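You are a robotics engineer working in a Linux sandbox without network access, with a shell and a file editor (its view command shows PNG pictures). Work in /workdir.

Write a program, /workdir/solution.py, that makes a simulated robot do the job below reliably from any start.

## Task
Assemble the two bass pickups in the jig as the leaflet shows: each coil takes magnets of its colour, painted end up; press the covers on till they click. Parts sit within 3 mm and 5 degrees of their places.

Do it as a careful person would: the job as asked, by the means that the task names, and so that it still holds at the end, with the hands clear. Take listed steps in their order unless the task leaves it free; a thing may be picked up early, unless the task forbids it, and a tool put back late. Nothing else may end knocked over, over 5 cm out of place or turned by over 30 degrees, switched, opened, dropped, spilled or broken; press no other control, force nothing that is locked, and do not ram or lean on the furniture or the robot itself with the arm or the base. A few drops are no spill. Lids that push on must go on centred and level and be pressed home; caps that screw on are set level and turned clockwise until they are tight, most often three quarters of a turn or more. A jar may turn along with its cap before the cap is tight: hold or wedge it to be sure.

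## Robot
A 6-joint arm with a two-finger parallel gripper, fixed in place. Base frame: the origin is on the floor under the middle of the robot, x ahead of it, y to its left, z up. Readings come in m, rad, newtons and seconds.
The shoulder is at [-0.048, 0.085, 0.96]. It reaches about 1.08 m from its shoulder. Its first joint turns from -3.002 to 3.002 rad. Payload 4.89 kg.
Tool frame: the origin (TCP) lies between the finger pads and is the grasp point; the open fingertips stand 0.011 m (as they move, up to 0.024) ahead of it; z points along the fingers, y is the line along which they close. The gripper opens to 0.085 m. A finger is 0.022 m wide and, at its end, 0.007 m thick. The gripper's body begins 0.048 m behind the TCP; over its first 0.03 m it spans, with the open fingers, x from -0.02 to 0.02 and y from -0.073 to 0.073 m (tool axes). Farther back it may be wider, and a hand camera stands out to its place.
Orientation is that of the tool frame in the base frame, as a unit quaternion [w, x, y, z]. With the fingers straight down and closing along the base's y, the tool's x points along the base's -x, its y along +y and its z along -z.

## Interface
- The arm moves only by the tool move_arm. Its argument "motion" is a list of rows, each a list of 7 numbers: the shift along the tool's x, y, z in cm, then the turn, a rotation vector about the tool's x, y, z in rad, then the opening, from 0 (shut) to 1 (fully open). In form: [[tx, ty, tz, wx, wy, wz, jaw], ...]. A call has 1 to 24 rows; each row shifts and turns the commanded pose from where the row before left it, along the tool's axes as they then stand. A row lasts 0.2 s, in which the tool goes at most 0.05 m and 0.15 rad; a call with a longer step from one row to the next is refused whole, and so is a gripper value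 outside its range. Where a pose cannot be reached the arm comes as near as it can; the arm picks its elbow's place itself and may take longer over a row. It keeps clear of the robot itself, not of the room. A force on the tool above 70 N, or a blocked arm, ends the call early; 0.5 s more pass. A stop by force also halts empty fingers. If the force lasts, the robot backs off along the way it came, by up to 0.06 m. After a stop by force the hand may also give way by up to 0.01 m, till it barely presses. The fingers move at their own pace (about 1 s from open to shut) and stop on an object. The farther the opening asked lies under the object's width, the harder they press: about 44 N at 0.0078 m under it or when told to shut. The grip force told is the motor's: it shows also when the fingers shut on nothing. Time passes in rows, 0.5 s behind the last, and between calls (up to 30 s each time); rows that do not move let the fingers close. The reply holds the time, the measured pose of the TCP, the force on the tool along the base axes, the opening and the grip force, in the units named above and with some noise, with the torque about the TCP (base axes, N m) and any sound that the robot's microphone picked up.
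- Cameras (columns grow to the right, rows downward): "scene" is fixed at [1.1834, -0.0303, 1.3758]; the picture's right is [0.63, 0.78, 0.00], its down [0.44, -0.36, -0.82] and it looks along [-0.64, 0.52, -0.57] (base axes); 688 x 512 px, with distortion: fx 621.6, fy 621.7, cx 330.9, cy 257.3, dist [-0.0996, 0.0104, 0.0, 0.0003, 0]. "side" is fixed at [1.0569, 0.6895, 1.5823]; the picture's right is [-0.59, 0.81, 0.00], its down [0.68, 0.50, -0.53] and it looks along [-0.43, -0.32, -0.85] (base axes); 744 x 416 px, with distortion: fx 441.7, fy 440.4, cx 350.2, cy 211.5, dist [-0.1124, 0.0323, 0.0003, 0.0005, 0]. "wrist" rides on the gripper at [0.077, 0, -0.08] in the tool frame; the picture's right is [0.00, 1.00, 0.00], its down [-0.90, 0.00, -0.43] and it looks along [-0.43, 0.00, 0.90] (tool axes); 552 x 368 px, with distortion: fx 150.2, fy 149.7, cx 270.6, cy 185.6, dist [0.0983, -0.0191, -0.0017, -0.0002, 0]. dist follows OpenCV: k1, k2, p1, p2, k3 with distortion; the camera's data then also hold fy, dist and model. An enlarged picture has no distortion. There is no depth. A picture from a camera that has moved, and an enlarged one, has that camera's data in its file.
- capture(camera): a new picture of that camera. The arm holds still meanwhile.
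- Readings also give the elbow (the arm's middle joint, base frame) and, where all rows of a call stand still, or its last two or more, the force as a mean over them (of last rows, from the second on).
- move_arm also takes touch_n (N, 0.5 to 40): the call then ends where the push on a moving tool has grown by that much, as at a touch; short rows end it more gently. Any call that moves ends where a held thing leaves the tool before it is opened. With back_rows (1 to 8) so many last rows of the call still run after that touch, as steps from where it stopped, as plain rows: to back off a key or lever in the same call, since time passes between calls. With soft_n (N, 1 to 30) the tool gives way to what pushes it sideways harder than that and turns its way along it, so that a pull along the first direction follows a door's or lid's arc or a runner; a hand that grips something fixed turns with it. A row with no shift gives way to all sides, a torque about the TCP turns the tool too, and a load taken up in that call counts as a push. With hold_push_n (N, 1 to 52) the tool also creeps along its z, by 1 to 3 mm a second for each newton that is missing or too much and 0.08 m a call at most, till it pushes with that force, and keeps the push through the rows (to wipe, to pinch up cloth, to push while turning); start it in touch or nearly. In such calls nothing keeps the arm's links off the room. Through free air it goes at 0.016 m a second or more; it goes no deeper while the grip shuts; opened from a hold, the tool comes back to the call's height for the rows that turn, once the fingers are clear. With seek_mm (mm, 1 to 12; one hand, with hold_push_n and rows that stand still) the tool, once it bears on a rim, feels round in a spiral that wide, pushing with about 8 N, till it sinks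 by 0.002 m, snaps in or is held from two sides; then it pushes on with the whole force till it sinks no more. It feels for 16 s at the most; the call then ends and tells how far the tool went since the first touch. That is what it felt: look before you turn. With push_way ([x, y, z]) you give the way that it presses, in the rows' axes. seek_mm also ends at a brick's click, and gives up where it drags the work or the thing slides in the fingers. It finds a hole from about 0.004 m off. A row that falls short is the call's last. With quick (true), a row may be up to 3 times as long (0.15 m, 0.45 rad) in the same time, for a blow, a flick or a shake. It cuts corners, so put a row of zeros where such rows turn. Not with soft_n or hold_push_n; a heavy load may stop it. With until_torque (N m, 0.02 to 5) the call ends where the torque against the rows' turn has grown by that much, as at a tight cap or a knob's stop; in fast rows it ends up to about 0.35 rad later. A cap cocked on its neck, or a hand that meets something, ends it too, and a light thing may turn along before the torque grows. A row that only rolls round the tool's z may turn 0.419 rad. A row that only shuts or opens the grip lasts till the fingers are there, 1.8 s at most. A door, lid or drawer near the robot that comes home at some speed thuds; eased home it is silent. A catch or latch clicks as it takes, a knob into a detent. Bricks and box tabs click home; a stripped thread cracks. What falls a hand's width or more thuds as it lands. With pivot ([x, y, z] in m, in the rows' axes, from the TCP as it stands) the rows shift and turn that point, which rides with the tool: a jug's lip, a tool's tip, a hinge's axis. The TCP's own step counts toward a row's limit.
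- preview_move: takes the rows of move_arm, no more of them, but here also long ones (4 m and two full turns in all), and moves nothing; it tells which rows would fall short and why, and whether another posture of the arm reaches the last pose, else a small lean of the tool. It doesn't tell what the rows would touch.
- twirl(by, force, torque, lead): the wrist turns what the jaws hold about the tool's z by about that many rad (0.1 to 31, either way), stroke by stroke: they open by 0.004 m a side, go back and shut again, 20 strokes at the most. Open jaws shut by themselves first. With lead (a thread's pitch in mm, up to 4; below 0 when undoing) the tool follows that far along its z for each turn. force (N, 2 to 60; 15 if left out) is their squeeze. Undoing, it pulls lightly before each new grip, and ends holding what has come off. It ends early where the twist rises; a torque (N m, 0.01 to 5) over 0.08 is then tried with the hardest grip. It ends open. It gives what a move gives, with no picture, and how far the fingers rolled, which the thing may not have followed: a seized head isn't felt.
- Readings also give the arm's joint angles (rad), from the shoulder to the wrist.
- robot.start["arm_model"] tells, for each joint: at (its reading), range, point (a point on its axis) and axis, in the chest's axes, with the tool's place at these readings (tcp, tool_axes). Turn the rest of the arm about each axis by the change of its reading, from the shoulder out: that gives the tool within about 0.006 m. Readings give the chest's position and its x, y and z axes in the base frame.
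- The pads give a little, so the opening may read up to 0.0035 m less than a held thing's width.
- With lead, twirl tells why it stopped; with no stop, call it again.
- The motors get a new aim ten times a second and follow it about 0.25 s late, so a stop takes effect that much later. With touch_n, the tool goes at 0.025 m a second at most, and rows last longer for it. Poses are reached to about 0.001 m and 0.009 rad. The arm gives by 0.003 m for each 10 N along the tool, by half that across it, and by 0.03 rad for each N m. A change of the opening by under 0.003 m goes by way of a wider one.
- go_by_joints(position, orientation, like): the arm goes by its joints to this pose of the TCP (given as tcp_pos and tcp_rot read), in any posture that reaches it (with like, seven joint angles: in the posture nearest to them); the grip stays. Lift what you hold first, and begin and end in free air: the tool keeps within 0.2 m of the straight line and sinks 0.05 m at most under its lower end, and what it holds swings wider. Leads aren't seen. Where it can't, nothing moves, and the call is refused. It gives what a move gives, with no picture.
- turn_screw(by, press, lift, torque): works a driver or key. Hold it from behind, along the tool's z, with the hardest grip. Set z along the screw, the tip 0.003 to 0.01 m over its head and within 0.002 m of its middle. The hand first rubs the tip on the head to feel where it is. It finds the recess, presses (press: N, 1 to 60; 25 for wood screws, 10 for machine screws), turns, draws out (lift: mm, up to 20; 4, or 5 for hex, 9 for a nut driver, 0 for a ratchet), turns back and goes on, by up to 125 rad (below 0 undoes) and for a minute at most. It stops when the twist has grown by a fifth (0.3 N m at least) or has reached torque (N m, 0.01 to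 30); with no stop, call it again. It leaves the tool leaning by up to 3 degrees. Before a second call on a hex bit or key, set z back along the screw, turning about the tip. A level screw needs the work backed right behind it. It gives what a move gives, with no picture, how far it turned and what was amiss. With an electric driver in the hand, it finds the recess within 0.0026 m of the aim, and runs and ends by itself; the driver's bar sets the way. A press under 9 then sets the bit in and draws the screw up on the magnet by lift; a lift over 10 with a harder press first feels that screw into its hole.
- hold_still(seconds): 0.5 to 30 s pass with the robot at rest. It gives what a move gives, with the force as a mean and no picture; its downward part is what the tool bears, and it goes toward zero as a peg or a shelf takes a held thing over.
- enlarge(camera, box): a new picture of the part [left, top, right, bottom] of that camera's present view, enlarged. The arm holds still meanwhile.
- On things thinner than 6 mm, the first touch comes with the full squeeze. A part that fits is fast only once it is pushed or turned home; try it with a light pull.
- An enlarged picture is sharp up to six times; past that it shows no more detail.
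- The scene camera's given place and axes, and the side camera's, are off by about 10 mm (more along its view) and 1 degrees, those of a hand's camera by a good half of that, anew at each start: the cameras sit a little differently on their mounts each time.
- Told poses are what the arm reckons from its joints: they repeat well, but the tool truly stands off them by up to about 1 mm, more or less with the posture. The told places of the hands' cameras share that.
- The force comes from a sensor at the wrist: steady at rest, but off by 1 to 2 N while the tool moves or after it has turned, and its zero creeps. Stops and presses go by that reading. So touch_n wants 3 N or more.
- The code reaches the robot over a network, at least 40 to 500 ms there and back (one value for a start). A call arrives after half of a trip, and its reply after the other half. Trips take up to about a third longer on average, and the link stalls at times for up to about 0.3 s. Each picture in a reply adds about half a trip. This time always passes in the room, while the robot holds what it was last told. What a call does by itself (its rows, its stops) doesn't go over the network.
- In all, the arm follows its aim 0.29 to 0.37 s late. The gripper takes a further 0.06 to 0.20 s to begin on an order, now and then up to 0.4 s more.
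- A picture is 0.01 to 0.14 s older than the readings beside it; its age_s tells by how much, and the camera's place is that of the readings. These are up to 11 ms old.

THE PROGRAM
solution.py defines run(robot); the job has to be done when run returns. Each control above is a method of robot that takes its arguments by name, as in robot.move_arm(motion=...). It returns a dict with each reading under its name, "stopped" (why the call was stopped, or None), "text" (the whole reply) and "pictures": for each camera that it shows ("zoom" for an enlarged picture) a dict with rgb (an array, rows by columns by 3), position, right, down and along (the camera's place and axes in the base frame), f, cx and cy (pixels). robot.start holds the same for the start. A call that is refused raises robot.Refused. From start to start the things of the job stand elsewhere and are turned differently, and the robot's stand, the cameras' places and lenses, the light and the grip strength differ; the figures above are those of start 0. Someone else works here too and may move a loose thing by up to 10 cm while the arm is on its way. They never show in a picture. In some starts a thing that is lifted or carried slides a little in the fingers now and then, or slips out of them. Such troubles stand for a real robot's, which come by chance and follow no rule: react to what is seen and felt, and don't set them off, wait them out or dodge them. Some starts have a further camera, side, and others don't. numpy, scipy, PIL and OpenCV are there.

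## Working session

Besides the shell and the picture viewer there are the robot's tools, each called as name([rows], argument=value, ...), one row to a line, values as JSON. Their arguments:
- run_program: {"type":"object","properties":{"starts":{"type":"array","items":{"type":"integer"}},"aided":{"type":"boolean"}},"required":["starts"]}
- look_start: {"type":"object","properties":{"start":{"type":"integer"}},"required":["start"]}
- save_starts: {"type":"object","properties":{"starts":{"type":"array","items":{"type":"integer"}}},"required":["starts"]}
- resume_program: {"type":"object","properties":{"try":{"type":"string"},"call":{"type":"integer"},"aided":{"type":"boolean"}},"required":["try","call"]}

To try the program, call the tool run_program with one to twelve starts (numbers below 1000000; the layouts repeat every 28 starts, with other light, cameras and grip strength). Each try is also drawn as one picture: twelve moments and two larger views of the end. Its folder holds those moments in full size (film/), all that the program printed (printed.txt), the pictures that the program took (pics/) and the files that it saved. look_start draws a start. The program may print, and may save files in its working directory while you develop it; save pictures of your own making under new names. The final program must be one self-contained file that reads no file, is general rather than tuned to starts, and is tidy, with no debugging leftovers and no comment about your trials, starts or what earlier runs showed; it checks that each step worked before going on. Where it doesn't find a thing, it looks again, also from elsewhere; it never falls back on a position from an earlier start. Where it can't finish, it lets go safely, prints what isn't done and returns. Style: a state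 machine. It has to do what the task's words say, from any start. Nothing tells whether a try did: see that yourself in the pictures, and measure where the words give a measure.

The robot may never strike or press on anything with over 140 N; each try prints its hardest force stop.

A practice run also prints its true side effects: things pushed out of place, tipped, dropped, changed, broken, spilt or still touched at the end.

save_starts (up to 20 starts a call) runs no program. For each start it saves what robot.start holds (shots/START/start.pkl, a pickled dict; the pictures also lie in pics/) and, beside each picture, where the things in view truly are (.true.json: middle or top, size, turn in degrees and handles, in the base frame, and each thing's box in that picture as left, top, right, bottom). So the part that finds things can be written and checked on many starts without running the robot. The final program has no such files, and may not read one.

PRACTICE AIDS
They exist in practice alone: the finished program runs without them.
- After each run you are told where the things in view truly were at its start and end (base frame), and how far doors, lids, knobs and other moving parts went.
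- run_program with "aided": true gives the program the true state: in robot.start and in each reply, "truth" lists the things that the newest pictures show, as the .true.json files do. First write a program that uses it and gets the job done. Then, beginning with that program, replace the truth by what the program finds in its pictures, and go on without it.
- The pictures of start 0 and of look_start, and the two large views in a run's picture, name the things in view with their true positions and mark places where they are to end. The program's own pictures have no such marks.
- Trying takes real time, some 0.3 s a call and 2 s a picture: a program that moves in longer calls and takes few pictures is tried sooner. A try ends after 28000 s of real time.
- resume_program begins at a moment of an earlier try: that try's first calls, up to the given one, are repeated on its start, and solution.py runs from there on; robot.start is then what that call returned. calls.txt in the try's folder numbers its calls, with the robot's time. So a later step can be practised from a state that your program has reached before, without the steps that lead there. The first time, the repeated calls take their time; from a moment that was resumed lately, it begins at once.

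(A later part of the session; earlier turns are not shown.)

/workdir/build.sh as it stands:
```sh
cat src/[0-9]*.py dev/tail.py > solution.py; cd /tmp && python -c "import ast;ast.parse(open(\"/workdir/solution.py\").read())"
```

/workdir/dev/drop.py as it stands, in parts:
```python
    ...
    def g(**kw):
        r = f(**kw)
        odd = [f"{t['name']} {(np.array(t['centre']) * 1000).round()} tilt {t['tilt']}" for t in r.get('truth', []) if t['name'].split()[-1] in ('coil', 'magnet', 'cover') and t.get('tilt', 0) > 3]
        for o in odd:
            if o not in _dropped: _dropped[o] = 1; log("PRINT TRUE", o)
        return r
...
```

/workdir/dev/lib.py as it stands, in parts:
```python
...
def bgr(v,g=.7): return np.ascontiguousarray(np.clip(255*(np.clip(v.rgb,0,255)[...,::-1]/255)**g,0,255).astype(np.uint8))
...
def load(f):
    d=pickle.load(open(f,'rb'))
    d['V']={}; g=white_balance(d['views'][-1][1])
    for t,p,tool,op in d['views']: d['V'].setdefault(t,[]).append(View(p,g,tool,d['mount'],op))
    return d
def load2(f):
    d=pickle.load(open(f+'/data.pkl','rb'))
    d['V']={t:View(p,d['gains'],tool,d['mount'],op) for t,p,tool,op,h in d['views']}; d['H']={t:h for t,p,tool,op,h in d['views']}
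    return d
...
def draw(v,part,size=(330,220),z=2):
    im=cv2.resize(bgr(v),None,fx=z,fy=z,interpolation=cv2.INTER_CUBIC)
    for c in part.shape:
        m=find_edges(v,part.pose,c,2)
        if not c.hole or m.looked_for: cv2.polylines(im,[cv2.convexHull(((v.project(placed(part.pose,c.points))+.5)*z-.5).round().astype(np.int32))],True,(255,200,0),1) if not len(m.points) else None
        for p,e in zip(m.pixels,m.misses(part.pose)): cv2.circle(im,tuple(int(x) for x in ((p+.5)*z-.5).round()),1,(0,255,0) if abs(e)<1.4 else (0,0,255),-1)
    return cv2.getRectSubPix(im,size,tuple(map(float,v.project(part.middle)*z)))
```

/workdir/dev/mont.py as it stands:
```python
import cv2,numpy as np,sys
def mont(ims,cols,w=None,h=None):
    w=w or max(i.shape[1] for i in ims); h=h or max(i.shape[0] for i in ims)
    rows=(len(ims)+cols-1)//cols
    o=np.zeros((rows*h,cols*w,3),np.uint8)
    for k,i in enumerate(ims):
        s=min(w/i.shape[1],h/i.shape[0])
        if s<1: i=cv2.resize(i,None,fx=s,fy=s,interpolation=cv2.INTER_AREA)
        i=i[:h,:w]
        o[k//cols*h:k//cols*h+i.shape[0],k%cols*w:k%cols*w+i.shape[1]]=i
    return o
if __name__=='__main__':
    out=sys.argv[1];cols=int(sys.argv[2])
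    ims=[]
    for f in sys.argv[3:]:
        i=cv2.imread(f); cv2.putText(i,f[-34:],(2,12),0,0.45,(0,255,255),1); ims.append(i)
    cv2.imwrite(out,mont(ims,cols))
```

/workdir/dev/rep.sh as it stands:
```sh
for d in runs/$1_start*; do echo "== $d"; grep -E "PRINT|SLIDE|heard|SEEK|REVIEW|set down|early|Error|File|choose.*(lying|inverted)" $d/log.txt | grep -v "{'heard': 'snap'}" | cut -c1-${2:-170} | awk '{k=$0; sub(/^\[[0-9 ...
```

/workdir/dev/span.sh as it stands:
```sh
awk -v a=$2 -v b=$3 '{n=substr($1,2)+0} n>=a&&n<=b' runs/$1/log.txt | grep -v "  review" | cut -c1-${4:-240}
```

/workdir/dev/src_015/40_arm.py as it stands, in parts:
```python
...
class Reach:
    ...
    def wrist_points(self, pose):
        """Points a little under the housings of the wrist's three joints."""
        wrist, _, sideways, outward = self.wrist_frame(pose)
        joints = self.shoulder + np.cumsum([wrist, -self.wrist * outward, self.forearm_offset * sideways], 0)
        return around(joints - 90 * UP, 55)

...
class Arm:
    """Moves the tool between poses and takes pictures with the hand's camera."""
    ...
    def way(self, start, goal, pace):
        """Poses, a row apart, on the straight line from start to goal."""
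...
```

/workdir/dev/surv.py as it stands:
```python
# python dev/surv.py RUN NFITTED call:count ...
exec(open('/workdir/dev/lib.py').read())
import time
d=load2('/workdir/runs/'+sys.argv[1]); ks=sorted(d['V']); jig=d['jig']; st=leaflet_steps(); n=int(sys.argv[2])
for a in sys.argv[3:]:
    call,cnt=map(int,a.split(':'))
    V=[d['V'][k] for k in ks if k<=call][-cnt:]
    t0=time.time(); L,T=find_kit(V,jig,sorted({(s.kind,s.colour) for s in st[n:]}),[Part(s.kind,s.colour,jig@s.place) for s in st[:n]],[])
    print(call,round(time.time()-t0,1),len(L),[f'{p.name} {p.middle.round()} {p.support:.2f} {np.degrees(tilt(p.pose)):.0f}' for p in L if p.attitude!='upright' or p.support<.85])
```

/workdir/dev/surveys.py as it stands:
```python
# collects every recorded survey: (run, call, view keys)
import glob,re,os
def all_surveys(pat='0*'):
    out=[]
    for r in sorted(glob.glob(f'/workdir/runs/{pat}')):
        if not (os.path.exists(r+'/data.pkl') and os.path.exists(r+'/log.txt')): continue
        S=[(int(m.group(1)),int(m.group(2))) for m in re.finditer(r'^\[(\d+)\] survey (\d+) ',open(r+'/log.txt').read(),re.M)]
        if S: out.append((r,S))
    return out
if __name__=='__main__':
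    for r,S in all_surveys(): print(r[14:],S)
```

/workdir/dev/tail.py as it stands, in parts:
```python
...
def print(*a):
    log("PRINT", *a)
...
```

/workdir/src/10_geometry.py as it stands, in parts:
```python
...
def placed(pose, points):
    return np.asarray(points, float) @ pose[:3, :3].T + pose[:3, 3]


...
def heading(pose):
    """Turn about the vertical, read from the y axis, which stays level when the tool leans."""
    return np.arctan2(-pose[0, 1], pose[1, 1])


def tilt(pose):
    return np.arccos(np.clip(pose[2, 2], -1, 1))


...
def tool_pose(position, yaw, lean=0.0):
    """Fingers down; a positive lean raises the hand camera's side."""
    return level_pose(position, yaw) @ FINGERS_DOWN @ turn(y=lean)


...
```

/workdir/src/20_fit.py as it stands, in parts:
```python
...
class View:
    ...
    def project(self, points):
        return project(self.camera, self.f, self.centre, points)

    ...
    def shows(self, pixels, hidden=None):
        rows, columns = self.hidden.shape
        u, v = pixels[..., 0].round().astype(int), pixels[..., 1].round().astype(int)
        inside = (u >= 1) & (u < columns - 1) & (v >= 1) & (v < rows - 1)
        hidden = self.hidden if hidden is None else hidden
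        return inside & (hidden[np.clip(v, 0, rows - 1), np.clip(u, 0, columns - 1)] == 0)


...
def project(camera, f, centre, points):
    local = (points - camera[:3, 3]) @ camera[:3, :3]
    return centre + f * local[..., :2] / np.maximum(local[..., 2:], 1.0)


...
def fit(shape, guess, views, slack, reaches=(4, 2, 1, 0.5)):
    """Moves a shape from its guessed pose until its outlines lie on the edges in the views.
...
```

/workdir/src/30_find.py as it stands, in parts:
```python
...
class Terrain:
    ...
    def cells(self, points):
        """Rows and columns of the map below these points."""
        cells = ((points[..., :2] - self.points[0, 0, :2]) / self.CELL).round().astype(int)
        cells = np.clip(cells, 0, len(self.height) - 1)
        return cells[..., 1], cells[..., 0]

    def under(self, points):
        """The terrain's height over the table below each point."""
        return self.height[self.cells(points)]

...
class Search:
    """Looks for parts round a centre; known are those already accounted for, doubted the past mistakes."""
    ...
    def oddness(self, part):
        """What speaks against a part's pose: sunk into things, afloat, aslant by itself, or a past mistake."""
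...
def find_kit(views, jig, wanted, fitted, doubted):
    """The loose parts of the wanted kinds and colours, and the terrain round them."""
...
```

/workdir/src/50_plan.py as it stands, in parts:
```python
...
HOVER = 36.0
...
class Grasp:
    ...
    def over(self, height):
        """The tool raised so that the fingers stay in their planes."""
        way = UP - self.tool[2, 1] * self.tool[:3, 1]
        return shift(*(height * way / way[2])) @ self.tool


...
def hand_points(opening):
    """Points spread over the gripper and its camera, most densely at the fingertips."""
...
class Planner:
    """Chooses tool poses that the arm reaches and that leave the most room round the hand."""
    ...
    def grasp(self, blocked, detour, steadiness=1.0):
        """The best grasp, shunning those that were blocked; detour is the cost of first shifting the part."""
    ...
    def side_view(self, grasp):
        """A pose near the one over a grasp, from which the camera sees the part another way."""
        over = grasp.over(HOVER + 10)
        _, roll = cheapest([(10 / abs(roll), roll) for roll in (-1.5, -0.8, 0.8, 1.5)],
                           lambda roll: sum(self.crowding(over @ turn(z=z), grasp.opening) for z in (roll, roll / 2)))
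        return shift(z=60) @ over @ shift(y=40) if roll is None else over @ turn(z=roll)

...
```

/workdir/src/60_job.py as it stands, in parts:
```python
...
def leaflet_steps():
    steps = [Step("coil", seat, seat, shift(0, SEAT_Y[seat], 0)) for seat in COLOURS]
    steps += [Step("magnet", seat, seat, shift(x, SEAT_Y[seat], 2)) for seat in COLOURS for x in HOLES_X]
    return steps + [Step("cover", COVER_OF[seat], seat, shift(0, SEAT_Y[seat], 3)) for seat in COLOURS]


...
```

```bash
cd /workdir && nproc && grep -H "PRINT TRUE.*co[iv]" runs/02[012]*/log.txt | cut -c6-; for r in runs/02[012]*; do echo $r $(grep -E "^\[[0-9]+\] survey" $r/log.txt | awk '{gsub(/[\[\]]/,"",$1); print $1":"$3}' | head -30); done
```

```text
2
021_start13/log.txt:[54] PRINT TRUE blue pickup coil [522. 400. 760.] tilt 180
021_start13/log.txt:[128] PRINT TRUE red pickup coil [514. 411. 767.] tilt 26
021_start16/log.txt:[54] PRINT TRUE blue pickup coil [557. 450. 755.] tilt 171
021_start16/log.txt:[882] PRINT TRUE cream pickup cover [696. 463. 760.] tilt 180
021_start21/log.txt:[54] PRINT TRUE blue pickup coil [441. 505. 764.] tilt 103
021_start21/log.txt:[128] PRINT TRUE red pickup coil [506. 498. 760.] tilt 180
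021_start21/log.txt:[152] PRINT TRUE red pickup coil [380. 415. 748.] tilt 180
021_start21/log.txt:[340] PRINT TRUE blue pickup coil [515. 543. 771.] tilt 19
021_start21/log.txt:[576] PRINT TRUE cream pickup cover [557. 513. 760.] tilt 180
022_start14/log.txt:[51] PRINT TRUE blue pickup coil [480. 574. 752.] tilt 103
022_start15/log.txt:[51] PRINT TRUE blue pickup coil [625. 420. 764.] tilt 23
022_start15/log.txt:[99] PRINT TRUE red pickup coil [582. 405. 758.] tilt 11
022_start15/log.txt:[373] PRINT TRUE cream pickup cover [700. 311. 748.] tilt 180
022_start15/log.txt:[401] PRINT TRUE cream pickup cover [695. 270. 748.] tilt 180
022_start15/log.txt:[427] PRINT TRUE cream pickup cover [695. 269. 748.] tilt 180
022_start17/log.txt:[454] PRINT TRUE cream pickup cover [555. 393. 748.] tilt 180
022_start17/log.txt:[589] PRINT TRUE cream pickup cover [550. 370. 748.] tilt 180
runs/020_start5 38:6 63:6 92:6 119:6 144:6 169:6 410:6 430:6 457:6 498:6 520:6 540:6 558:15 584:6
runs/021_start13 38:6 64:6 89:6 138:6 227:6 245:15 286:6 307:6 325:15 345:6 363:15 385:6 403:15 419:6 437:15
runs/021_start16 38:6 64:6 89:6 138:6 186:6 231:6 280:6 306:6 333:6 359:6 404:6 425:6 449:6 475:6 499:6 525:6 552:6 650:6 699:6 722:6 746:6 771:6 791:6 816:6 842:6 892:6 913:6 931:15 951:6 969:15
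runs/021_start21 38:6 64:6 87:6 138:6 162:6 189:6 258:6 324:6 350:6 399:6 470:6 514:6 539:6 586:6 608:6 631:6 649:15 665:6 683:15
runs/022_start14 38:6 63:6 81:15 97:6 115:15 131:6 149:15
runs/022_start15 38:6 63:6 111:6 268:6 340:6 385:6 411:6 437:6 463:6 489:6 515:6 541:6 567:6 593:6 619:6 645:6 671:6 697:6 723:6 749:6
runs/022_start17 38:6 63:6 81:15 131:6 155:6 276:6 301:6 328:6 466:6 487:6 508:6 532:6 553:6 574:6 599:6 620:6 638:15 659:6 677:15 702:6 720:15 741:6 759:15
```

```bash
cd /workdir && time python dev/bench.py '01[57]*' 2>&1 | cut -c1-230
```

```text
015_start1 6 7.0s {'coil': 1.0, 'magnet': 0.94, 'cover': 1.0}    
015_start2 6 6.7s {'coil': 1.0, 'magnet': 0.96, 'cover': 0.99}   EXTRA ['red magnet [402. 432. 757.] 0.55 inverted']
015_start25 6 6.0s {'coil': 0.99, 'magnet': 0.98, 'cover': 0.99}    
015_start27 6 7.4s {'coil': 1.0, 'magnet': 0.88, 'lying': 0.85, 'cover': 0.99}    
015_start3 6 4.7s {'coil': 1.0, 'magnet': 0.97, 'cover': 0.98}    
015_start5 6 7.7s {'coil': 0.99, 'magnet': 0.98, 'cover': 0.91}   EXTRA ['blue magnet [417. 530. 758.] 0.80 inverted']
015_start7 6 5.3s {'coil': 0.92, 'magnet': 0.91, 'cover': 1.0}   EXTRA ['red magnet [764. 447. 750.] 0.69 inverted']
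015_start8 6 5.5s {'coil': 0.99, 'magnet': 1.0, 'cover': 1.0} MISS [('blue pole magnet', [748.0, 643.0, 750.0])]  
015_start8 15 12.7s {'coil': 0.99, 'magnet': 0.97, 'cover': 0.99}    
017_start10 6 3.8s {'coil': 0.99, 'magnet': 0.91, 'cover': 0.97}    
017_start12 6 4.6s {'coil': 0.92, 'magnet': 0.97, 'cover': 0.89}    
017_start12 15 9.6s {'coil': 0.9, 'magnet': 0.97, 'cover': 0.87}    
017_start16 6 5.9s {'coil': 1.0, 'magnet': 0.94, 'cover': 0.95}    
017_start18 6 4.4s {'coil': 0.92, 'magnet': 0.98, 'cover': 0.96}    
017_start21 6 4.1s {'coil': 0.99, 'magnet': 0.96, 'cover': 0.99}    
017_start27 6 5.1s {'coil': 0.99, 'magnet': 0.83, 'lying': 0.88, 'cover': 0.99}    
real	1m44.713s
user	1m43.475s
sys	0m1.731s
```

```bash
cd /workdir && (python dev/surv.py 021_start13 0 64:6; python dev/surv.py 021_start13 1 138:6; python dev/surv.py 021_start16 0 64:6; python dev/surv.py 021_start16 10 892:6;  python dev/surv.py 022_start15 0 63:6 ) > /tmp/a.txt 2>&1 & cd /workdir; (python dev/surv.py 021_start21 0 64:6; python dev/surv.py 021_start21 1 138:6 162:6; python dev/surv.py 021_start21 10 586:6; python dev/surv.py 022_start15 1 111:6 ) > /tmp/b.txt 2>&1; wait; cat /tmp/a.txt /tmp/b.txt | cut -c1-250; sh build.sh; (echo 'SEED=2; PDROP=dict(coil=1,magnet=.3,cover=1); WHERE=(.5,1); WOBBLE=.1'; cat dev/drop.py) >> solution.py
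```

```text
64 8.5 12 ['blue coil [521. 400. 760.] 0.89 179']
138 7.6 11 []
64 8.0 12 ['blue coil [557. 451. 754.] 0.90 169']
892 18.3 2 ['cream cover [696. 463. 760.] 0.76 179']
63 5.4 12 []
64 8.8 13 ['blue coil [435. 506. 764.] 0.87 96', 'red magnet [421. 509. 781.] 0.62 180']
138 8.1 11 ['red coil [507. 497. 760.] 0.94 179']
162 9.5 11 ['red coil [380. 415. 749.] 1.00 180']
586 18.0 2 ['cream cover [557. 512. 762.] 0.64 178']
111 8.6 12 ['blue magnet [604. 271. 749.] 0.82 0', 'red magnet [963. 395. 753.] 0.56 180']
```

run_program(starts=[14,15,17], aided=true)

```text
start 14: the program ran to its end; ended at 1895 s after 935 calls; force stops 0; side effects: none; picture: runs/023_start14/film.png
truly, at the start (base frame, m): red pickup coil middle [0.394, 0.272, 0.748], turned -156.0 degrees; red pole magnet middle [0.396, 0.555, 0.75], turned -36.0 degrees; red pole magnet middle [0.453, 0.33, 0.75], turned 103.0 degrees; red pole magnet middle [0.595, 0.577, 0.75], turned -145.0 degrees; red pole magnet middle [0.645, 0.357, 0.75], turned 178.0 degrees; blue pickup coil middle [0.334, 0.517, 0.748], turned 109.0 degrees; blue pole magnet middle [0.415, 0.519, 0.75], turned 110.0 degrees; blue pole magnet middle [0.719, 0.425, 0.75], turned -108.0 degrees; blue pole magnet middle [0.704, 0.249, 0.75], turned 153.0 degrees; blue pole magnet middle [0.568, 0.362, 0.75], turned 65.0 degrees; black pickup cover middle [0.485, 0.58, 0.748], turned 10.0 degrees; cream pickup cover middle [0.606, 0.271, 0.748], turned 42.0 degrees
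truly, at the end (base frame, m): red pickup coil middle [0.515, 0.419, 0.768], turned 180.0 degrees; red pole magnet middle [0.505, 0.419, 0.772], turned 58.0 degrees; red pole magnet middle [0.486, 0.419, 0.772], turned -171.0 degrees; red pole magnet middle [0.524, 0.419, 0.772], turned -58.0 degrees; red pole magnet middle [0.543, 0.419, 0.772], turned 78.0 degrees; blue pickup coil middle [0.515, 0.491, 0.768], turned 180.0 degrees; blue pole magnet middle [0.544, 0.491, 0.772], turned -178.0 degrees; blue pole magnet middle [0.505, 0.491, 0.772], turned -2.0 degrees; blue pole magnet middle [0.486, 0.491, 0.772], turned 130.0 degrees; blue pole magnet middle [0.525, 0.491, 0.772], turned 33.0 degrees; black pickup cover middle [0.515, 0.419, 0.771], turned 0.0 degrees; cream pickup cover middle [0.515, 0.491, 0.771], turned 0.0 degrees; leaflet middle [0.526, 0.732, 0.873], turned 1.0 degrees; magnet rack middle [0.677, 0.469, 0.744], turned -11.0 degrees; scrap tray middle [0.81, 0.485, 0.754], turned 0.0 degrees; spare gear wheel middle [0.705, 0.285, 0.744], turned 180.0 degrees

start 15: the program ran to its end; ended at 1517 s after 717 calls; force stops 1, the hardest at 70 N; side effects: none; picture: runs/023_start15/film.png
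truly, at the start (base frame, m): red pickup coil middle [0.506, 0.486, 0.748], turned 36.0 degrees; red pole magnet middle [0.863, 0.534, 0.75], turned -48.0 degrees; red pole magnet middle [0.589, 0.319, 0.75], turned -36.0 degrees; red pole magnet middle [0.554, 0.313, 0.75], turned 117.0 degrees; red pole magnet middle [0.696, 0.292, 0.75], turned 175.0 degrees; blue pickup coil middle [0.477, 0.349, 0.748], turned -92.0 degrees; blue pole magnet middle [0.639, 0.242, 0.75], turned -122.0 degrees; blue pole magnet middle [0.699, 0.545, 0.75], turned 82.0 degrees; blue pole magnet middle [0.605, 0.271, 0.75], turned -15.0 degrees; blue pole magnet middle [0.674, 0.212, 0.75], turned 88.0 degrees; black pickup cover middle [0.518, 0.213, 0.748], turned -82.0 degrees; cream pickup cover middle [0.77, 0.232, 0.748], turned -7.0 degrees; spare gear wheel middle [0.855, 0.235, 0.744], turned 180.0 degrees
truly, at the end (base frame, m): red pickup coil middle [0.665, 0.369, 0.768], turned 0.0 degrees; red pole magnet middle [0.674, 0.369, 0.772], turned -123.0 degrees; red pole magnet middle [0.655, 0.369, 0.772], turned -122.0 degrees; red pole magnet middle [0.693, 0.369, 0.772], turned 56.0 degrees; red pole magnet middle [0.636, 0.369, 0.772], turned -103.0 degrees; blue pickup coil middle [0.665, 0.441, 0.768], turned 0.0 degrees; blue pole magnet middle [0.656, 0.44, 0.772], turned -34.0 degrees; blue pole magnet middle [0.694, 0.441, 0.772], turned 169.0 degrees; blue pole magnet middle [0.675, 0.441, 0.772], turned 79.0 degrees; blue pole magnet middle [0.637, 0.441, 0.772], turned 176.0 degrees; black pickup cover middle [0.665, 0.369, 0.771], turned 0.0 degrees; cream pickup cover middle [0.665, 0.441, 0.771], turned 0.0 degrees; magnet rack middle [0.81, 0.405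, 0.744], turned 0.0 degrees; leaflet middle [0.666, 0.7, 0.873], turned -6.0 degrees; scrap tray middle [0.96, 0.435, 0.754], turned 0.0 degrees; spare gear wheel middle [0.855, 0.235, 0.744], turned 180.0 degrees

start 17: the program ran to its end; ended at 1336 s after 569 calls; force stops 0; side effects: none; picture: runs/023_start17/film.png
truly, at the start (base frame, m): red pickup coil middle [0.462, 0.564, 0.748], turned 85.0 degrees; red pole magnet middle [0.601, 0.646, 0.75], turned 125.0 degrees; red pole magnet middle [0.531, 0.365, 0.75], turned 90.0 degrees; red pole magnet middle [0.662, 0.63, 0.75], turned 13.0 degrees; red pole magnet middle [0.531, 0.316, 0.75], turned -75.0 degrees; blue pickup coil middle [0.383, 0.556, 0.748], turned -127.0 degrees; blue pole magnet middle [0.472, 0.389, 0.75], turned -36.0 degrees; blue pole magnet middle [0.637, 0.299, 0.75], turned -128.0 degrees; blue pole magnet middle [0.729, 0.37, 0.75], turned 128.0 degrees; blue pole magnet middle [0.638, 0.401, 0.75], turned 74.0 degrees; black pickup cover middle [0.405, 0.439, 0.748], turned -54.0 degrees; cream pickup cover middle [0.581, 0.321, 0.748], turned 93.0 degrees
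truly, at the end (base frame, m): red pickup coil middle [0.565, 0.469, 0.768], turned 180.0 degrees; red pole magnet middle [0.593, 0.469, 0.772], turned -146.0 degrees; red pole magnet middle [0.536, 0.469, 0.772], turned 2.0 degrees; red pole magnet middle [0.574, 0.469, 0.772], turned 102.0 degrees; red pole magnet middle [0.555, 0.469, 0.772], turned -152.0 degrees; blue pickup coil middle [0.565, 0.541, 0.768], turned -180.0 degrees; blue pole magnet middle [0.555, 0.541, 0.772], turned 55.0 degrees; blue pole magnet middle [0.593, 0.541, 0.772], turned 146.0 degrees; blue pole magnet middle [0.536, 0.541, 0.772], turned -147.0 degrees; blue pole magnet middle [0.574, 0.541, 0.772], turned 171.0 degrees; black pickup cover middle [0.565, 0.469, 0.771], turned 0.0 degrees; cream pickup cover middle [0.565, 0.541, 0.771], turned -180.0 degrees; leaflet middle [0.606, 0.77, 0.873], turned 1.0 degrees; magnet rack middle [0.71, 0.505, 0.744], turned 0.0 degrees; scrap tray middle [0.86, 0.535, 0.754], turned 0.0 degrees; spare gear wheel middle [0.755, 0.335, 0.744], turned -180.0 degrees
```

```bash
cd /workdir && sh dev/rep.sh 023 150 60 | grep -v "dropped on purpose"; grep -n "70 N\|stopped" runs/023_start15/log.txt | grep -v "asked" | head
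```

```text
== runs/023_start14
[46] PRINT carry: stopped in row 8: the held thing left the tool; the commanded pose is now the measured one
[90] PRINT DROP red coil [-19. -51.  30.]
[95] PRINT TRUE red pickup coil [503. 339. 750.] tilt 164
[95] PRINT TRUE red pole magnet [452. 333. 750.] tilt 17
[107] choose red coil [502.75 338.3  749.85] cost 63.40 yaw 2.97 lean [ 0.1  16.75] inverted True 38.00
[117] set down red coil inverted [469.97 274.92 755.88] -0.52 yaw 3.14 lean [0.01 0.  ]
[121] PRINT TRUE red pickup coil [470. 275. 748.] tilt 180
[131] choose red coil [470.01 274.76 747.62] cost 1.57 yaw -3.14 lean [52.69  1.53] inverted False 38.00
[143] PRINT set_down: stopped in row 22: the held thing left the tool; the commanded pose is now the measured one
[147] PRINT TRUE red pickup coil [375. 269. 752.] tilt 103
[159] choose red coil [374.81 269.01 750.68] cost 0.67 yaw 2.24 lean [  0.46 -13.25] lying False 26.50
[169] set down red coil lying [379.97 272.08 748.66] -0.33 yaw 3.14 lean [-0.09 52.18]
[218] PRINT DROP blue magnet [-50.  45.  30.]
[302] PRINT carry: stopped in row 8: the held thing left the tool; the commanded pose is now the measured one
[306] PRINT TRUE blue pole magnet [555. 357. 745.] tilt 90
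[318] choose blue magnet [552.91 358.99 744.96] cost 0.90 yaw 0.67 lean [-35.31  -0.07] lying False 20.50
[326]  touched early -0.57
[332] set down blue magnet lying [559.97 334.92 740.38] -0.07 yaw -2.36 lean [52.05 -0.  ]
[355] PRINT carry: stopped in row 18: the held thing left the tool; the commanded pose is now the measured one
[359] PRINT TRUE blue pole magnet [522. 500. 780.] tilt 90
[371] choose blue magnet [521.27 499.52 779.87] cost 167.48 yaw -1.41 lean [-34.21  -0.22] lying False 20.50
[384] set down blue magnet lying [394.97 439.92 740.38] 0.06 yaw -3.14 lean [52.17 -0.  ]
[440] choose blue magnet [465.36 499.17 787.65] cost 0.00 yaw 1.57 lean [-0.  0.] inverted False 20.50
[444] PRINT examine: the blue magnet is not where it was
[487] PRINT DROP blue magnet [14. 42. 30.]
[492] PRINT TRUE blue pole magnet [516. 561. 745.] tilt 90
[504] choose blue magnet [514.09 559.67 745.68] cost 372.74 yaw 2.26 lean [-2.05  0.08] lying True 15.50
[510]  touched early -0.84
[515] set down blue magnet lying [370.79 497.46 745.13] 0.42 yaw -2.88 lean [ 0.06 -0.  ]
[519] PRINT TRUE blue pole magnet [379. 503. 745.] tilt 90
[529] choose blue magnet [378.8  504.31 745.12] cost 78.55 yaw 0.02 lean [0.45 0.01] lying True 20.50
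[537]  touched early -0.85
[541] PRINT set_down: stopped in row 14: the held thing left the tool; the commanded pose is now the measured one
[545] PRINT TRUE blue pole magnet [430. 515. 745.] tilt 90
[557] choose blue magnet [429.63 516.4  748.5 ] cost 1.33 yaw 0.24 lean [-39.5    0.01] lying False 20.50
[565]  touched early -1.11
[571] set down blue magnet lying [379.97 499.92 740.38] 0.29 yaw -3.14 lean [52.05 -0.  ]
[612] PRINT DROP red magnet [ 49. -63.  30.]
[705] PRINT DROP red magnet [ 38. -49.  30.]
[749] PRINT DROP cream cover [ 28. -21.  31.]
[754] PRINT TRUE cream pickup cover [557. 453. 760.] tilt 180
[784] choose cream cover [557.39 453.03 760.18] cost 104.16 yaw 0.14 lean [0.13 1.65] inverted True 37.30
[795] set down cream cover inverted [559.97 319.92 756.18] 0.59 yaw 3.14 lean [-0.14  0.  ]
[809] choose cream cover [558.88 319.86 749.07] cost 1.57 yaw 3.14 lean [52.89  1.57] inverted False 37.30
[823] set down cream cover inverted [584.74 313.28 782.23] -0.26 yaw -0.26 lean [-64.44   0.  ]
[847] SLIDE cream cover [-0.67  0.07 -1.49  0.03  0.06  0.15] 0.89
[870] PRINT DROP black cover [-13.  39.  30.]
[875] PRINT TRUE black pickup cover [494. 563. 748.] tilt 180
[887] choose black cover [493.62 561.6  747.35] cost 39.26 yaw -3.13 lean [51.63 -8.86] inverted False 37.30
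[899] set down black cover inverted [379.97 525.57 782.23] 1.40 yaw 1.57 lean [-64.15   0.  ]
[935] PRINT Both pickups are assembled.
== runs/023_start15
[42] PRINT examine: the blue coil is not where it was
[66] PRINT DROP blue coil [-24.  15.  30.]
[71] PRINT TRUE blue pickup coil [652. 396. 760.] tilt 180
[83] choose blue coil [786.63 593.93 757.5 ] cost 93.65 yaw 2.97 lean [28.05  8.5 ] lying False 26.50
[86] PRINT examine: stopped in row 5: the force on the tool passed its limit at 70 N (the readings are from after the stop); the commanded pose is now
[102] choose blue coil [652.61 395.96 759.05] cost 59.02 yaw -3.11 lean [52.97 -1.66] inverted False 38.00
[111]  touched early 7.89
[111] PRINT grasp: the fingers met something on their way down
[127] choose blue coil [653.03 396.08 758.91] cost 90.54 yaw 0.03 lean [-0.58  0.19] inverted True 38.00
[137] set down blue coil inverted [515.2  374.51 754.78] 0.11 yaw -2.09 lean [0.21 0.  ]
[142] PRINT TRUE blue pickup coil [515. 375. 748.] tilt 180
[152] choose blue coil [515.11 375.73 746.42] cost 3.67 yaw -2.10 lean [52.71 -3.75] inverted False 38.00
[165] set down blue coil inverted [530.77 401.48 790.08] 0.55 yaw 1.05 lean [-64.51   0.  ]
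[212] PRINT DROP red coil [-35. -13.  30.]
[217] PRINT TRUE red pickup coil [630. 414. 765.] tilt 135
[229] choose red coil [630.47 413.72 763.86] cost 239.08 yaw 2.91 lean [ 5.79 44.2 ] lying True 26.50
[236]  touched early 2.06
[238] PRINT grasp: the fingers did not close on the red coil
[242] PRINT TRUE red pickup coil [630. 412. 764.] tilt 148
[254] choose red coil [630.17 412.37 762.68] cost 130.35 yaw 3.00 lean [  0.26 -31.87] inverted True 38.00
[267] set down red coil inverted [530.2  419.51 754.78] -0.18 yaw -1.57 lean [0.18 0.  ]
[272] PRINT TRUE red pickup coil [530. 421. 748.] tilt 180
[282] choose red coil [530.38 420.77 745.88] cost 4.98 yaw -1.57 lean [52.94 -2.23] inverted False 38.00
[294] set down red coil inverted [530.2  450.65 790.08] 0.73 yaw 1.57 lean [-64.32   0.  ]
[411] SLIDE blue magnet [-0.12  0.11  0.32 -0.02 -1.58  0.  ] 0.57
[456] PRINT DROP red magnet [-36. -53.  31.]
[461] PRINT TRUE red pole magnet [622. 286. 745.] tilt 90
[518] choose red magnet [620.75 285.69 744.1 ] cost 53.16 yaw 1.73 lean [1.02 0.07] lying True 20.50
[524]  touched early -0.10
[529] set down red magnet lying [629.37 282.05 744.03] 0.38 yaw 2.88 lean [0.05 0.  ]
[533] PRINT TRUE red pole magnet [620. 285. 745.] tilt 90
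[543] choose red magnet [620.54 283.83 744.34] cost 1.18 yaw 2.75 lean [52.63  0.11] lying False 20.50
[550]  touched early -0.05
[556] set down red magnet lying [620.2  284.51 739.28] 0.90 yaw -0.00 lean [-37.31   0.  ]
[602] PRINT DROP cream cover [22. -8. 30.]
[630] set down cream cover upright [620.2  284.51 739.28] 0.69 yaw -0.00 lean [0. 0.]
[660]    >> {'heard': 'snap', 'stops so far': '1, the hardest at 70 N'}
[677] PRINT DROP black cover [ -65. -104.   30.]
[707]    >> {'heard': 'snap', 'stops so far': '1, the hardest at 70 N'}
[717] PRINT Both pickups are assembled.
== runs/023_start17
[46] PRINT DROP blue coil [-95.  45.  30.]
[114] PRINT DROP red coil [-26. -10.  30.]
[140] PRINT set_down: stopped in row 7: the held thing left the tool; the commanded pose is now the measured one
[167] set down red coil upright [414.91 564.05 740.13] -0.05 yaw -1.05 lean [0.12 0.  ]
[282] PRINT DROP blue magnet [ 36. -18.  30.]
[287] PRINT TRUE blue pole magnet [606. 518. 757.] tilt 90
[299] choose blue magnet [605.25 516.54 756.91] cost 116.05 yaw 1.63 lean [-37.71   0.  ] lying False 20.50
[311] set down blue magnet lying [654.91 384.05 740.13] -0.25 yaw -3.14 lean [52.07 -0.  ]
[445] PRINT DROP cream cover [  9. -59.  30.]
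[450] PRINT TRUE cream pickup cover [559. 390. 748.] tilt 180
[462] choose cream cover [558.22 388.99 748.39] cost 1.72 yaw -2.99 lean [52.12 -0.81] inverted False 37.30
[477] set down cream cover inverted [587.13 356.22 781.97] 0.38 yaw -0.52 lean [-64.26   0.  ]
[525] PRINT DROP black cover [-33. -38.  31.]
[530] PRINT TRUE black pickup cover [528. 461. 779.] tilt 41
[569] PRINT Both pickups are assembled.
24:[86]    >> {'stopped': 'stopped in row 5: the force on the tool passed its limit at 70 N (the readings are from after the stop); the commanded pose is now the measured one', 'stops so far': '1, the hardest at 70 N', 'stopped in row 5': 'the force on the tool passed its limit at 70 N (the readings are from after the stop); the commanded pose is now the measured one'}
25:[86] PRINT examine: stopped in row 5: the force on the tool passed its limit at 70 N (the readings are from after the stop); the commanded pose is now the measured one
26:[87]    >> {'stops so far': '1, the hardest at 70 N'}
27:[88]    >> {'stops so far': '1, the hardest at 70 N'}
28:[89]    >> {'stops so far': '1, the hardest at 70 N'}
31:[91]    >> {'stops so far': '1, the hardest at 70 N'}
32:[93]    >> {'stops so far': '1, the hardest at 70 N'}
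33:[95]    >> {'stops so far': '1, the hardest at 70 N'}
34:[97]    >> {'stops so far': '1, the hardest at 70 N'}
35:[99]    >> {'stops so far': '1, the hardest at 70 N'}
```

```bash
cd /workdir && sh dev/span.sh 023_start15 80 103 330 | grep -v "stops so"; sed -n 84,90p runs/023_start15/calls.txt | cut -c1-300; cat > /tmp/t.py <<'E'
exec(open('/workdir/dev/lib.py').read())
d=load2('runs/023_start15'); ks=sorted(d['V']); jig=d['jig']
V=[d['V'][k] for k in ks if k<=83][-6:]
_b=Search.fitted_to
def ft(self,g):
    p=_b(self,g)
    if p and p.name=='blue coil' and p.support-self.oddness(p)>.45: print(g.middle,p.middle,round(p.support,2),round(self.oddness(p),2),round(np.degrees(tilt(p.pose))))
    return p
Search.fitted_to=ft
L,T=find_kit(V,jig,sorted({(s.kind,s.colour) for s in leaflet_steps()}),[],[])
p=[q for q in L if q.name=='blue coil'][0]
W=[v for v in V if v.shows(v.project(p.middle))]
f=fit(p.shape,p.pose,W,(1,1,1,.01,.01,.01),(1,.5)); print(f.shares,[len(m.points) for m in f.marks])
ims=[draw(v,p,(552,368),3) for v in W]+[bgr(V[0]),bgr(V[5])]
cv2.imwrite('/tmp/m.png',mont(ims,2))
E
python /tmp/t.py
```

```text
[83] survey 6 red coil [506 486 747] 1.00 0; black cover [518 213 747] 0.99 3; cream cover [770 232 747] 1.00 2; blue coil [787 594 757] 0.84 98; blue magnet [639 242 749] 0.96 0; blue magnet [700 545 749] 0.96 0; blue magnet [674 212 749] 0.98 0; blue magnet [604 271 749] 0.98 0; red magnet [696 292 749] 1.00 0; red magnet [589
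[83] choose blue coil [786.63 593.93 757.5 ] cost 93.65 yaw 2.97 lean [28.05  8.5 ] lying False 26.50
[86] PRINT examine: stopped in row 5: the force on the tool passed its limit at 70 N (the readings are from after the stop); the commanded pose is now the measured one
[102] survey 6 red coil [506 486 748] 1.00 0; black cover [518 213 747] 1.00 0; cream cover [770 231 747] 1.00 2; blue coil [653 396 759] 0.84 178; blue magnet [639 242 749] 0.92 0; blue magnet [700 544 750] 0.96 0; blue magnet [674 212 749] 0.90 0; blue magnet [604 271 748] 0.90 0; red magnet [589 319 749] 1.00 0; red magnet [6
[102] choose blue coil [652.61 395.96 759.05] cost 59.02 yaw -3.11 lean [52.97 -1.66] inverted False 38.00
84 187.8 s move_arm
85 188.0 s enlarge
86 189.7 s move_arm
87 191.1 s move_arm
88 192.7 s move_arm
89 197.4 s move_arm
90 197.6 s enlarge
[649.2  440.51 752.78] [653.45 439.99 763.84] 0.48 0.01 79
[649.2  440.51 752.78] [650.35 440.06 766.13] 0.65 0.01 98
[681.2  440.51 752.78] [677.47 440.54 766.42] 0.62 0.01 100
[621.2  442.51 752.78] [625.48 440.82 755.45] 0.49 0.02 103
[792.2  601.51 747.03] [793.23 602.59 748.02] 0.88 0.22 174
[792.2  601.51 752.78] [792.8  601.73 761.12] 0.95 0.28 85
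[650.2  393.51 747.03] [652.5  395.97 758.91] 0.84 0.0 180
[650.2  393.51 754.31] [652.5  395.87 759.01] 0.83 0.0 179
[647.2  440.51 752.78] [652.71 440.01 763.25] 0.47 0.01 79
[647.2  440.51 752.78] [644.45 440.69 763.47] 0.68 0.01 101
[679.2  440.51 752.78] [677.61 440.56 766.22] 0.63 0.01 100
[619.2  438.51 752.78] [622.85 440.78 755.78] 0.5 0.02 103
[619.2  438.51 752.78] [620.54 440.82 755.33] 0.52 0.02 103
[788.2  597.51 752.78] [787.81 596.67 752.8 ] 0.82 0.02 98
[652.2  399.51 755.53] [652.51 395.96 758.92] 0.84 0.0 179
[652.2  399.51 754.31] [651.62 394.04 766.27] 0.61 0.06 150
[652.2  399.51 754.31] [652.51 395.99 758.91] 0.84 0.0 180
[655.2  438.51 758.26] [660.35 440.01 763.11] 0.47 0.01 79
[655.2  438.51 759.78] [658.58 440.   763.48] 0.47 0.01 79
[655.2  438.51 759.78] [654.8  440.61 765.62] 0.71 0.01 101
[683.2  440.51 759.78] [679.13 440.6  763.  ] 0.64 0.01 101
[627.2  440.51 759.78] [630.67 440.68 765.08] 0.6 0.01 101
[652.2  395.51 765.53] [652.51 395.97 758.91] 0.84 0.0 180
[652.2  395.51 758.26] [652.51 395.89 758.99] 0.83 0.0 179
[782.2  591.51 759.78] [786.63 593.93 757.5 ] 0.87 0.03 98
[657.2  438.51 769.78] [662.29 439.98 763.59] 0.48 0.01 79
[657.2  438.51 769.78] [658.63 440.58 766.86] 0.71 0.01 100
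[687.2  438.51 769.78] [682.01 440.55 765.88] 0.61 0.01 100
[776.2  583.51 769.78] [782.62 590.94 763.08] 0.78 0.07 98
[658.2  399.51 775.53] [652.58 395.37 759.85] 0.81 0.0 174
[658.2  399.51 768.26] [651.98 394.09 766.6 ] 0.63 0.07 148
[658.2  399.51 768.26] [652.5  396.01 759.04] 0.83 0.0 179
[657.2  438.51 779.78] [661.24 439.93 765.07] 0.47 0.01 79
[657.2  438.51 779.78] [658.14 440.57 767.33] 0.71 0.01 100
[687.2  438.51 779.78] [679.18 440.54 767.11] 0.65 0.01 100
[660.2  399.51 778.26] [653.67 394.14 766.95] 0.6 0.07 148
[660.2  399.51 779.78] [655.35 396.06 773.07] 0.63 0.15 122
[0.87] [16, 24, 35]
```

View /tmp/m.png

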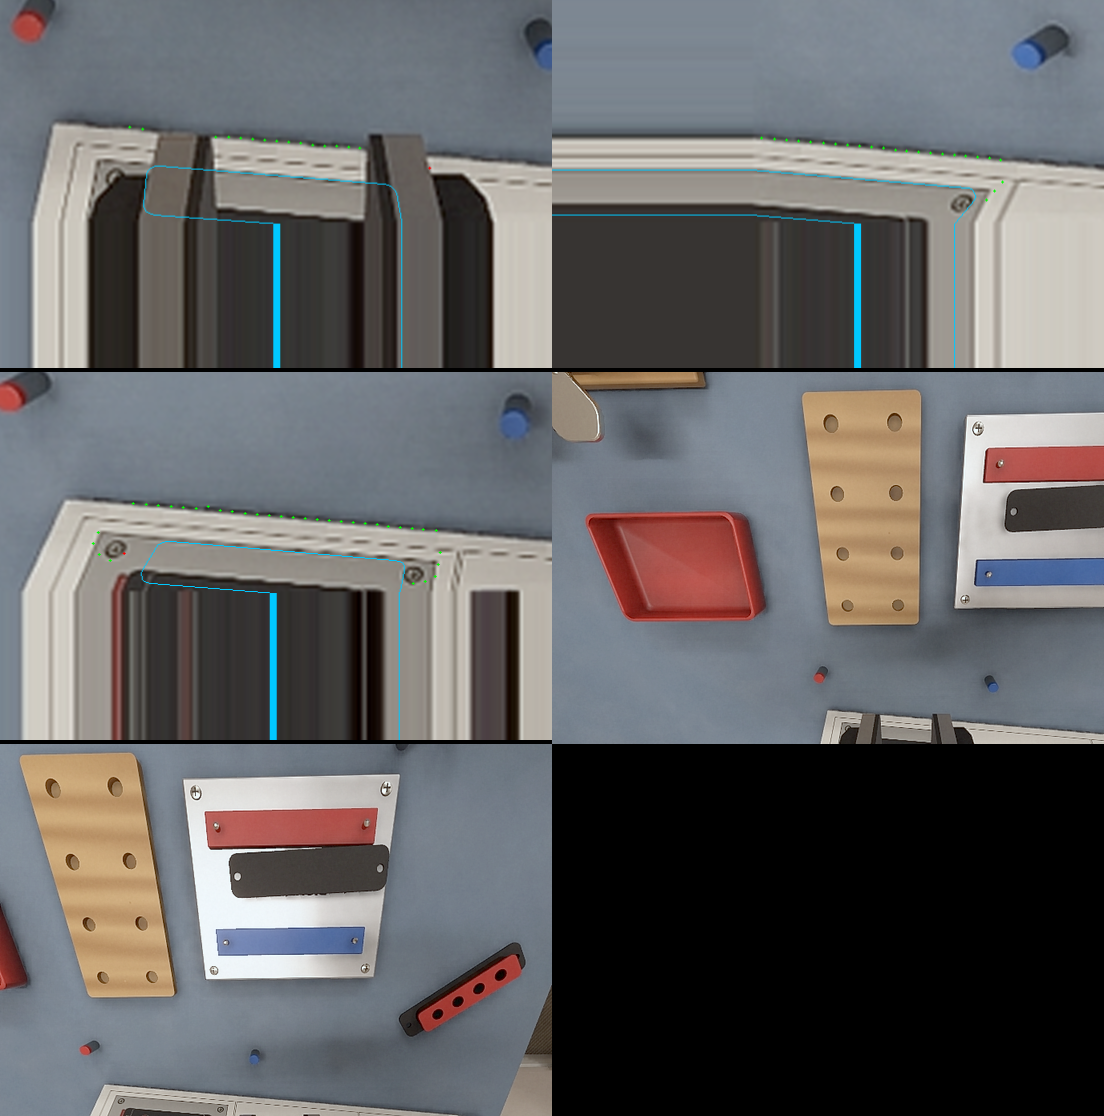

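```bash
cd /workdir && cat > /tmp/t.py <<'E'
exec(open('/workdir/dev/lib.py').read())
d=load2('runs/023_start15'); ks=sorted(d['V']); jig=d['jig']
V=[d['V'][k] for k in ks if k<=83][-6:]
L,T=find_kit(V,jig,sorted({(s.kind,s.colour) for s in leaflet_steps()}),[],[])
p=[q for q in L if q.name=='blue coil'][0]
st=pickle.load(open('shots/15/start.pkl','rb'))
class R: start=st
arm=Arm(R); arm.aim=V[-1].tool
pl=Planner(arm,T,p,[q for q in L if q is not p]); g=pl.grasp([],59); sv=pl.side_view(g)
print(g.cost,sv[:3,3],d['V'][85].tool[:3,3],g.over(HOVER)[:3,3], heading(sv),heading(g.tool))
print([t for t in json.load(open('shots/15/pics/000_scene.true.json'))['things'] if 'leaf' in t['name']])
im=cv2.applyColorMap(np.clip(T.height*1.8,0,255).astype(np.uint8),cv2.COLORMAP_JET); im[T.bare]=(60,60,60); im=cv2.resize(im,None,fx=4,fy=4,interpolation=0)
up=tool_pose(sv[:3,3],heading(sv))
for pose in [sv]+arm.way(sv,up,45)+arm.way(up,tool_pose(g.over(HOVER)[:3,3],heading(g.tool)),45):
    pts=np.vstack([placed(pose,hand_points(26)),arm.reach.wrist_points(pose)]); s=T.under(pts)-(pts[:,2]-T.table); print(round(heading(pose),2),s.max().round(1),pts[s.argmax()])
r,c=T.cells(pts)
for a,b in zip(r,c): im[a*4+2,b*4+2]=255
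cv2.imwrite('/tmp/m.png',mont([im[::-1].copy(),bgr(d['V'][85])],2))
E
python /tmp/t.py
```

```text
93.65494764552889 [783.59 565.36 896.25] [783.7 565.5 895.5] [789.99 602.88 820.34] 2.9727757108049855 2.9727757108049855
[]
2.97 -50.4 [704.29 602.7  931.64]
2.98 -61.3 [709.36 601.09 942.61]
2.98 -86.4 [712.12 600.51 967.64]
2.98 -131.3 [778.79 585.46 870.55]
2.97 -133.2 [776.11 586.92 872.44]
2.97 -45.0 [850.6  589.48 926.29]
2.97 -7.1 [850.21 587.21 888.34]
```

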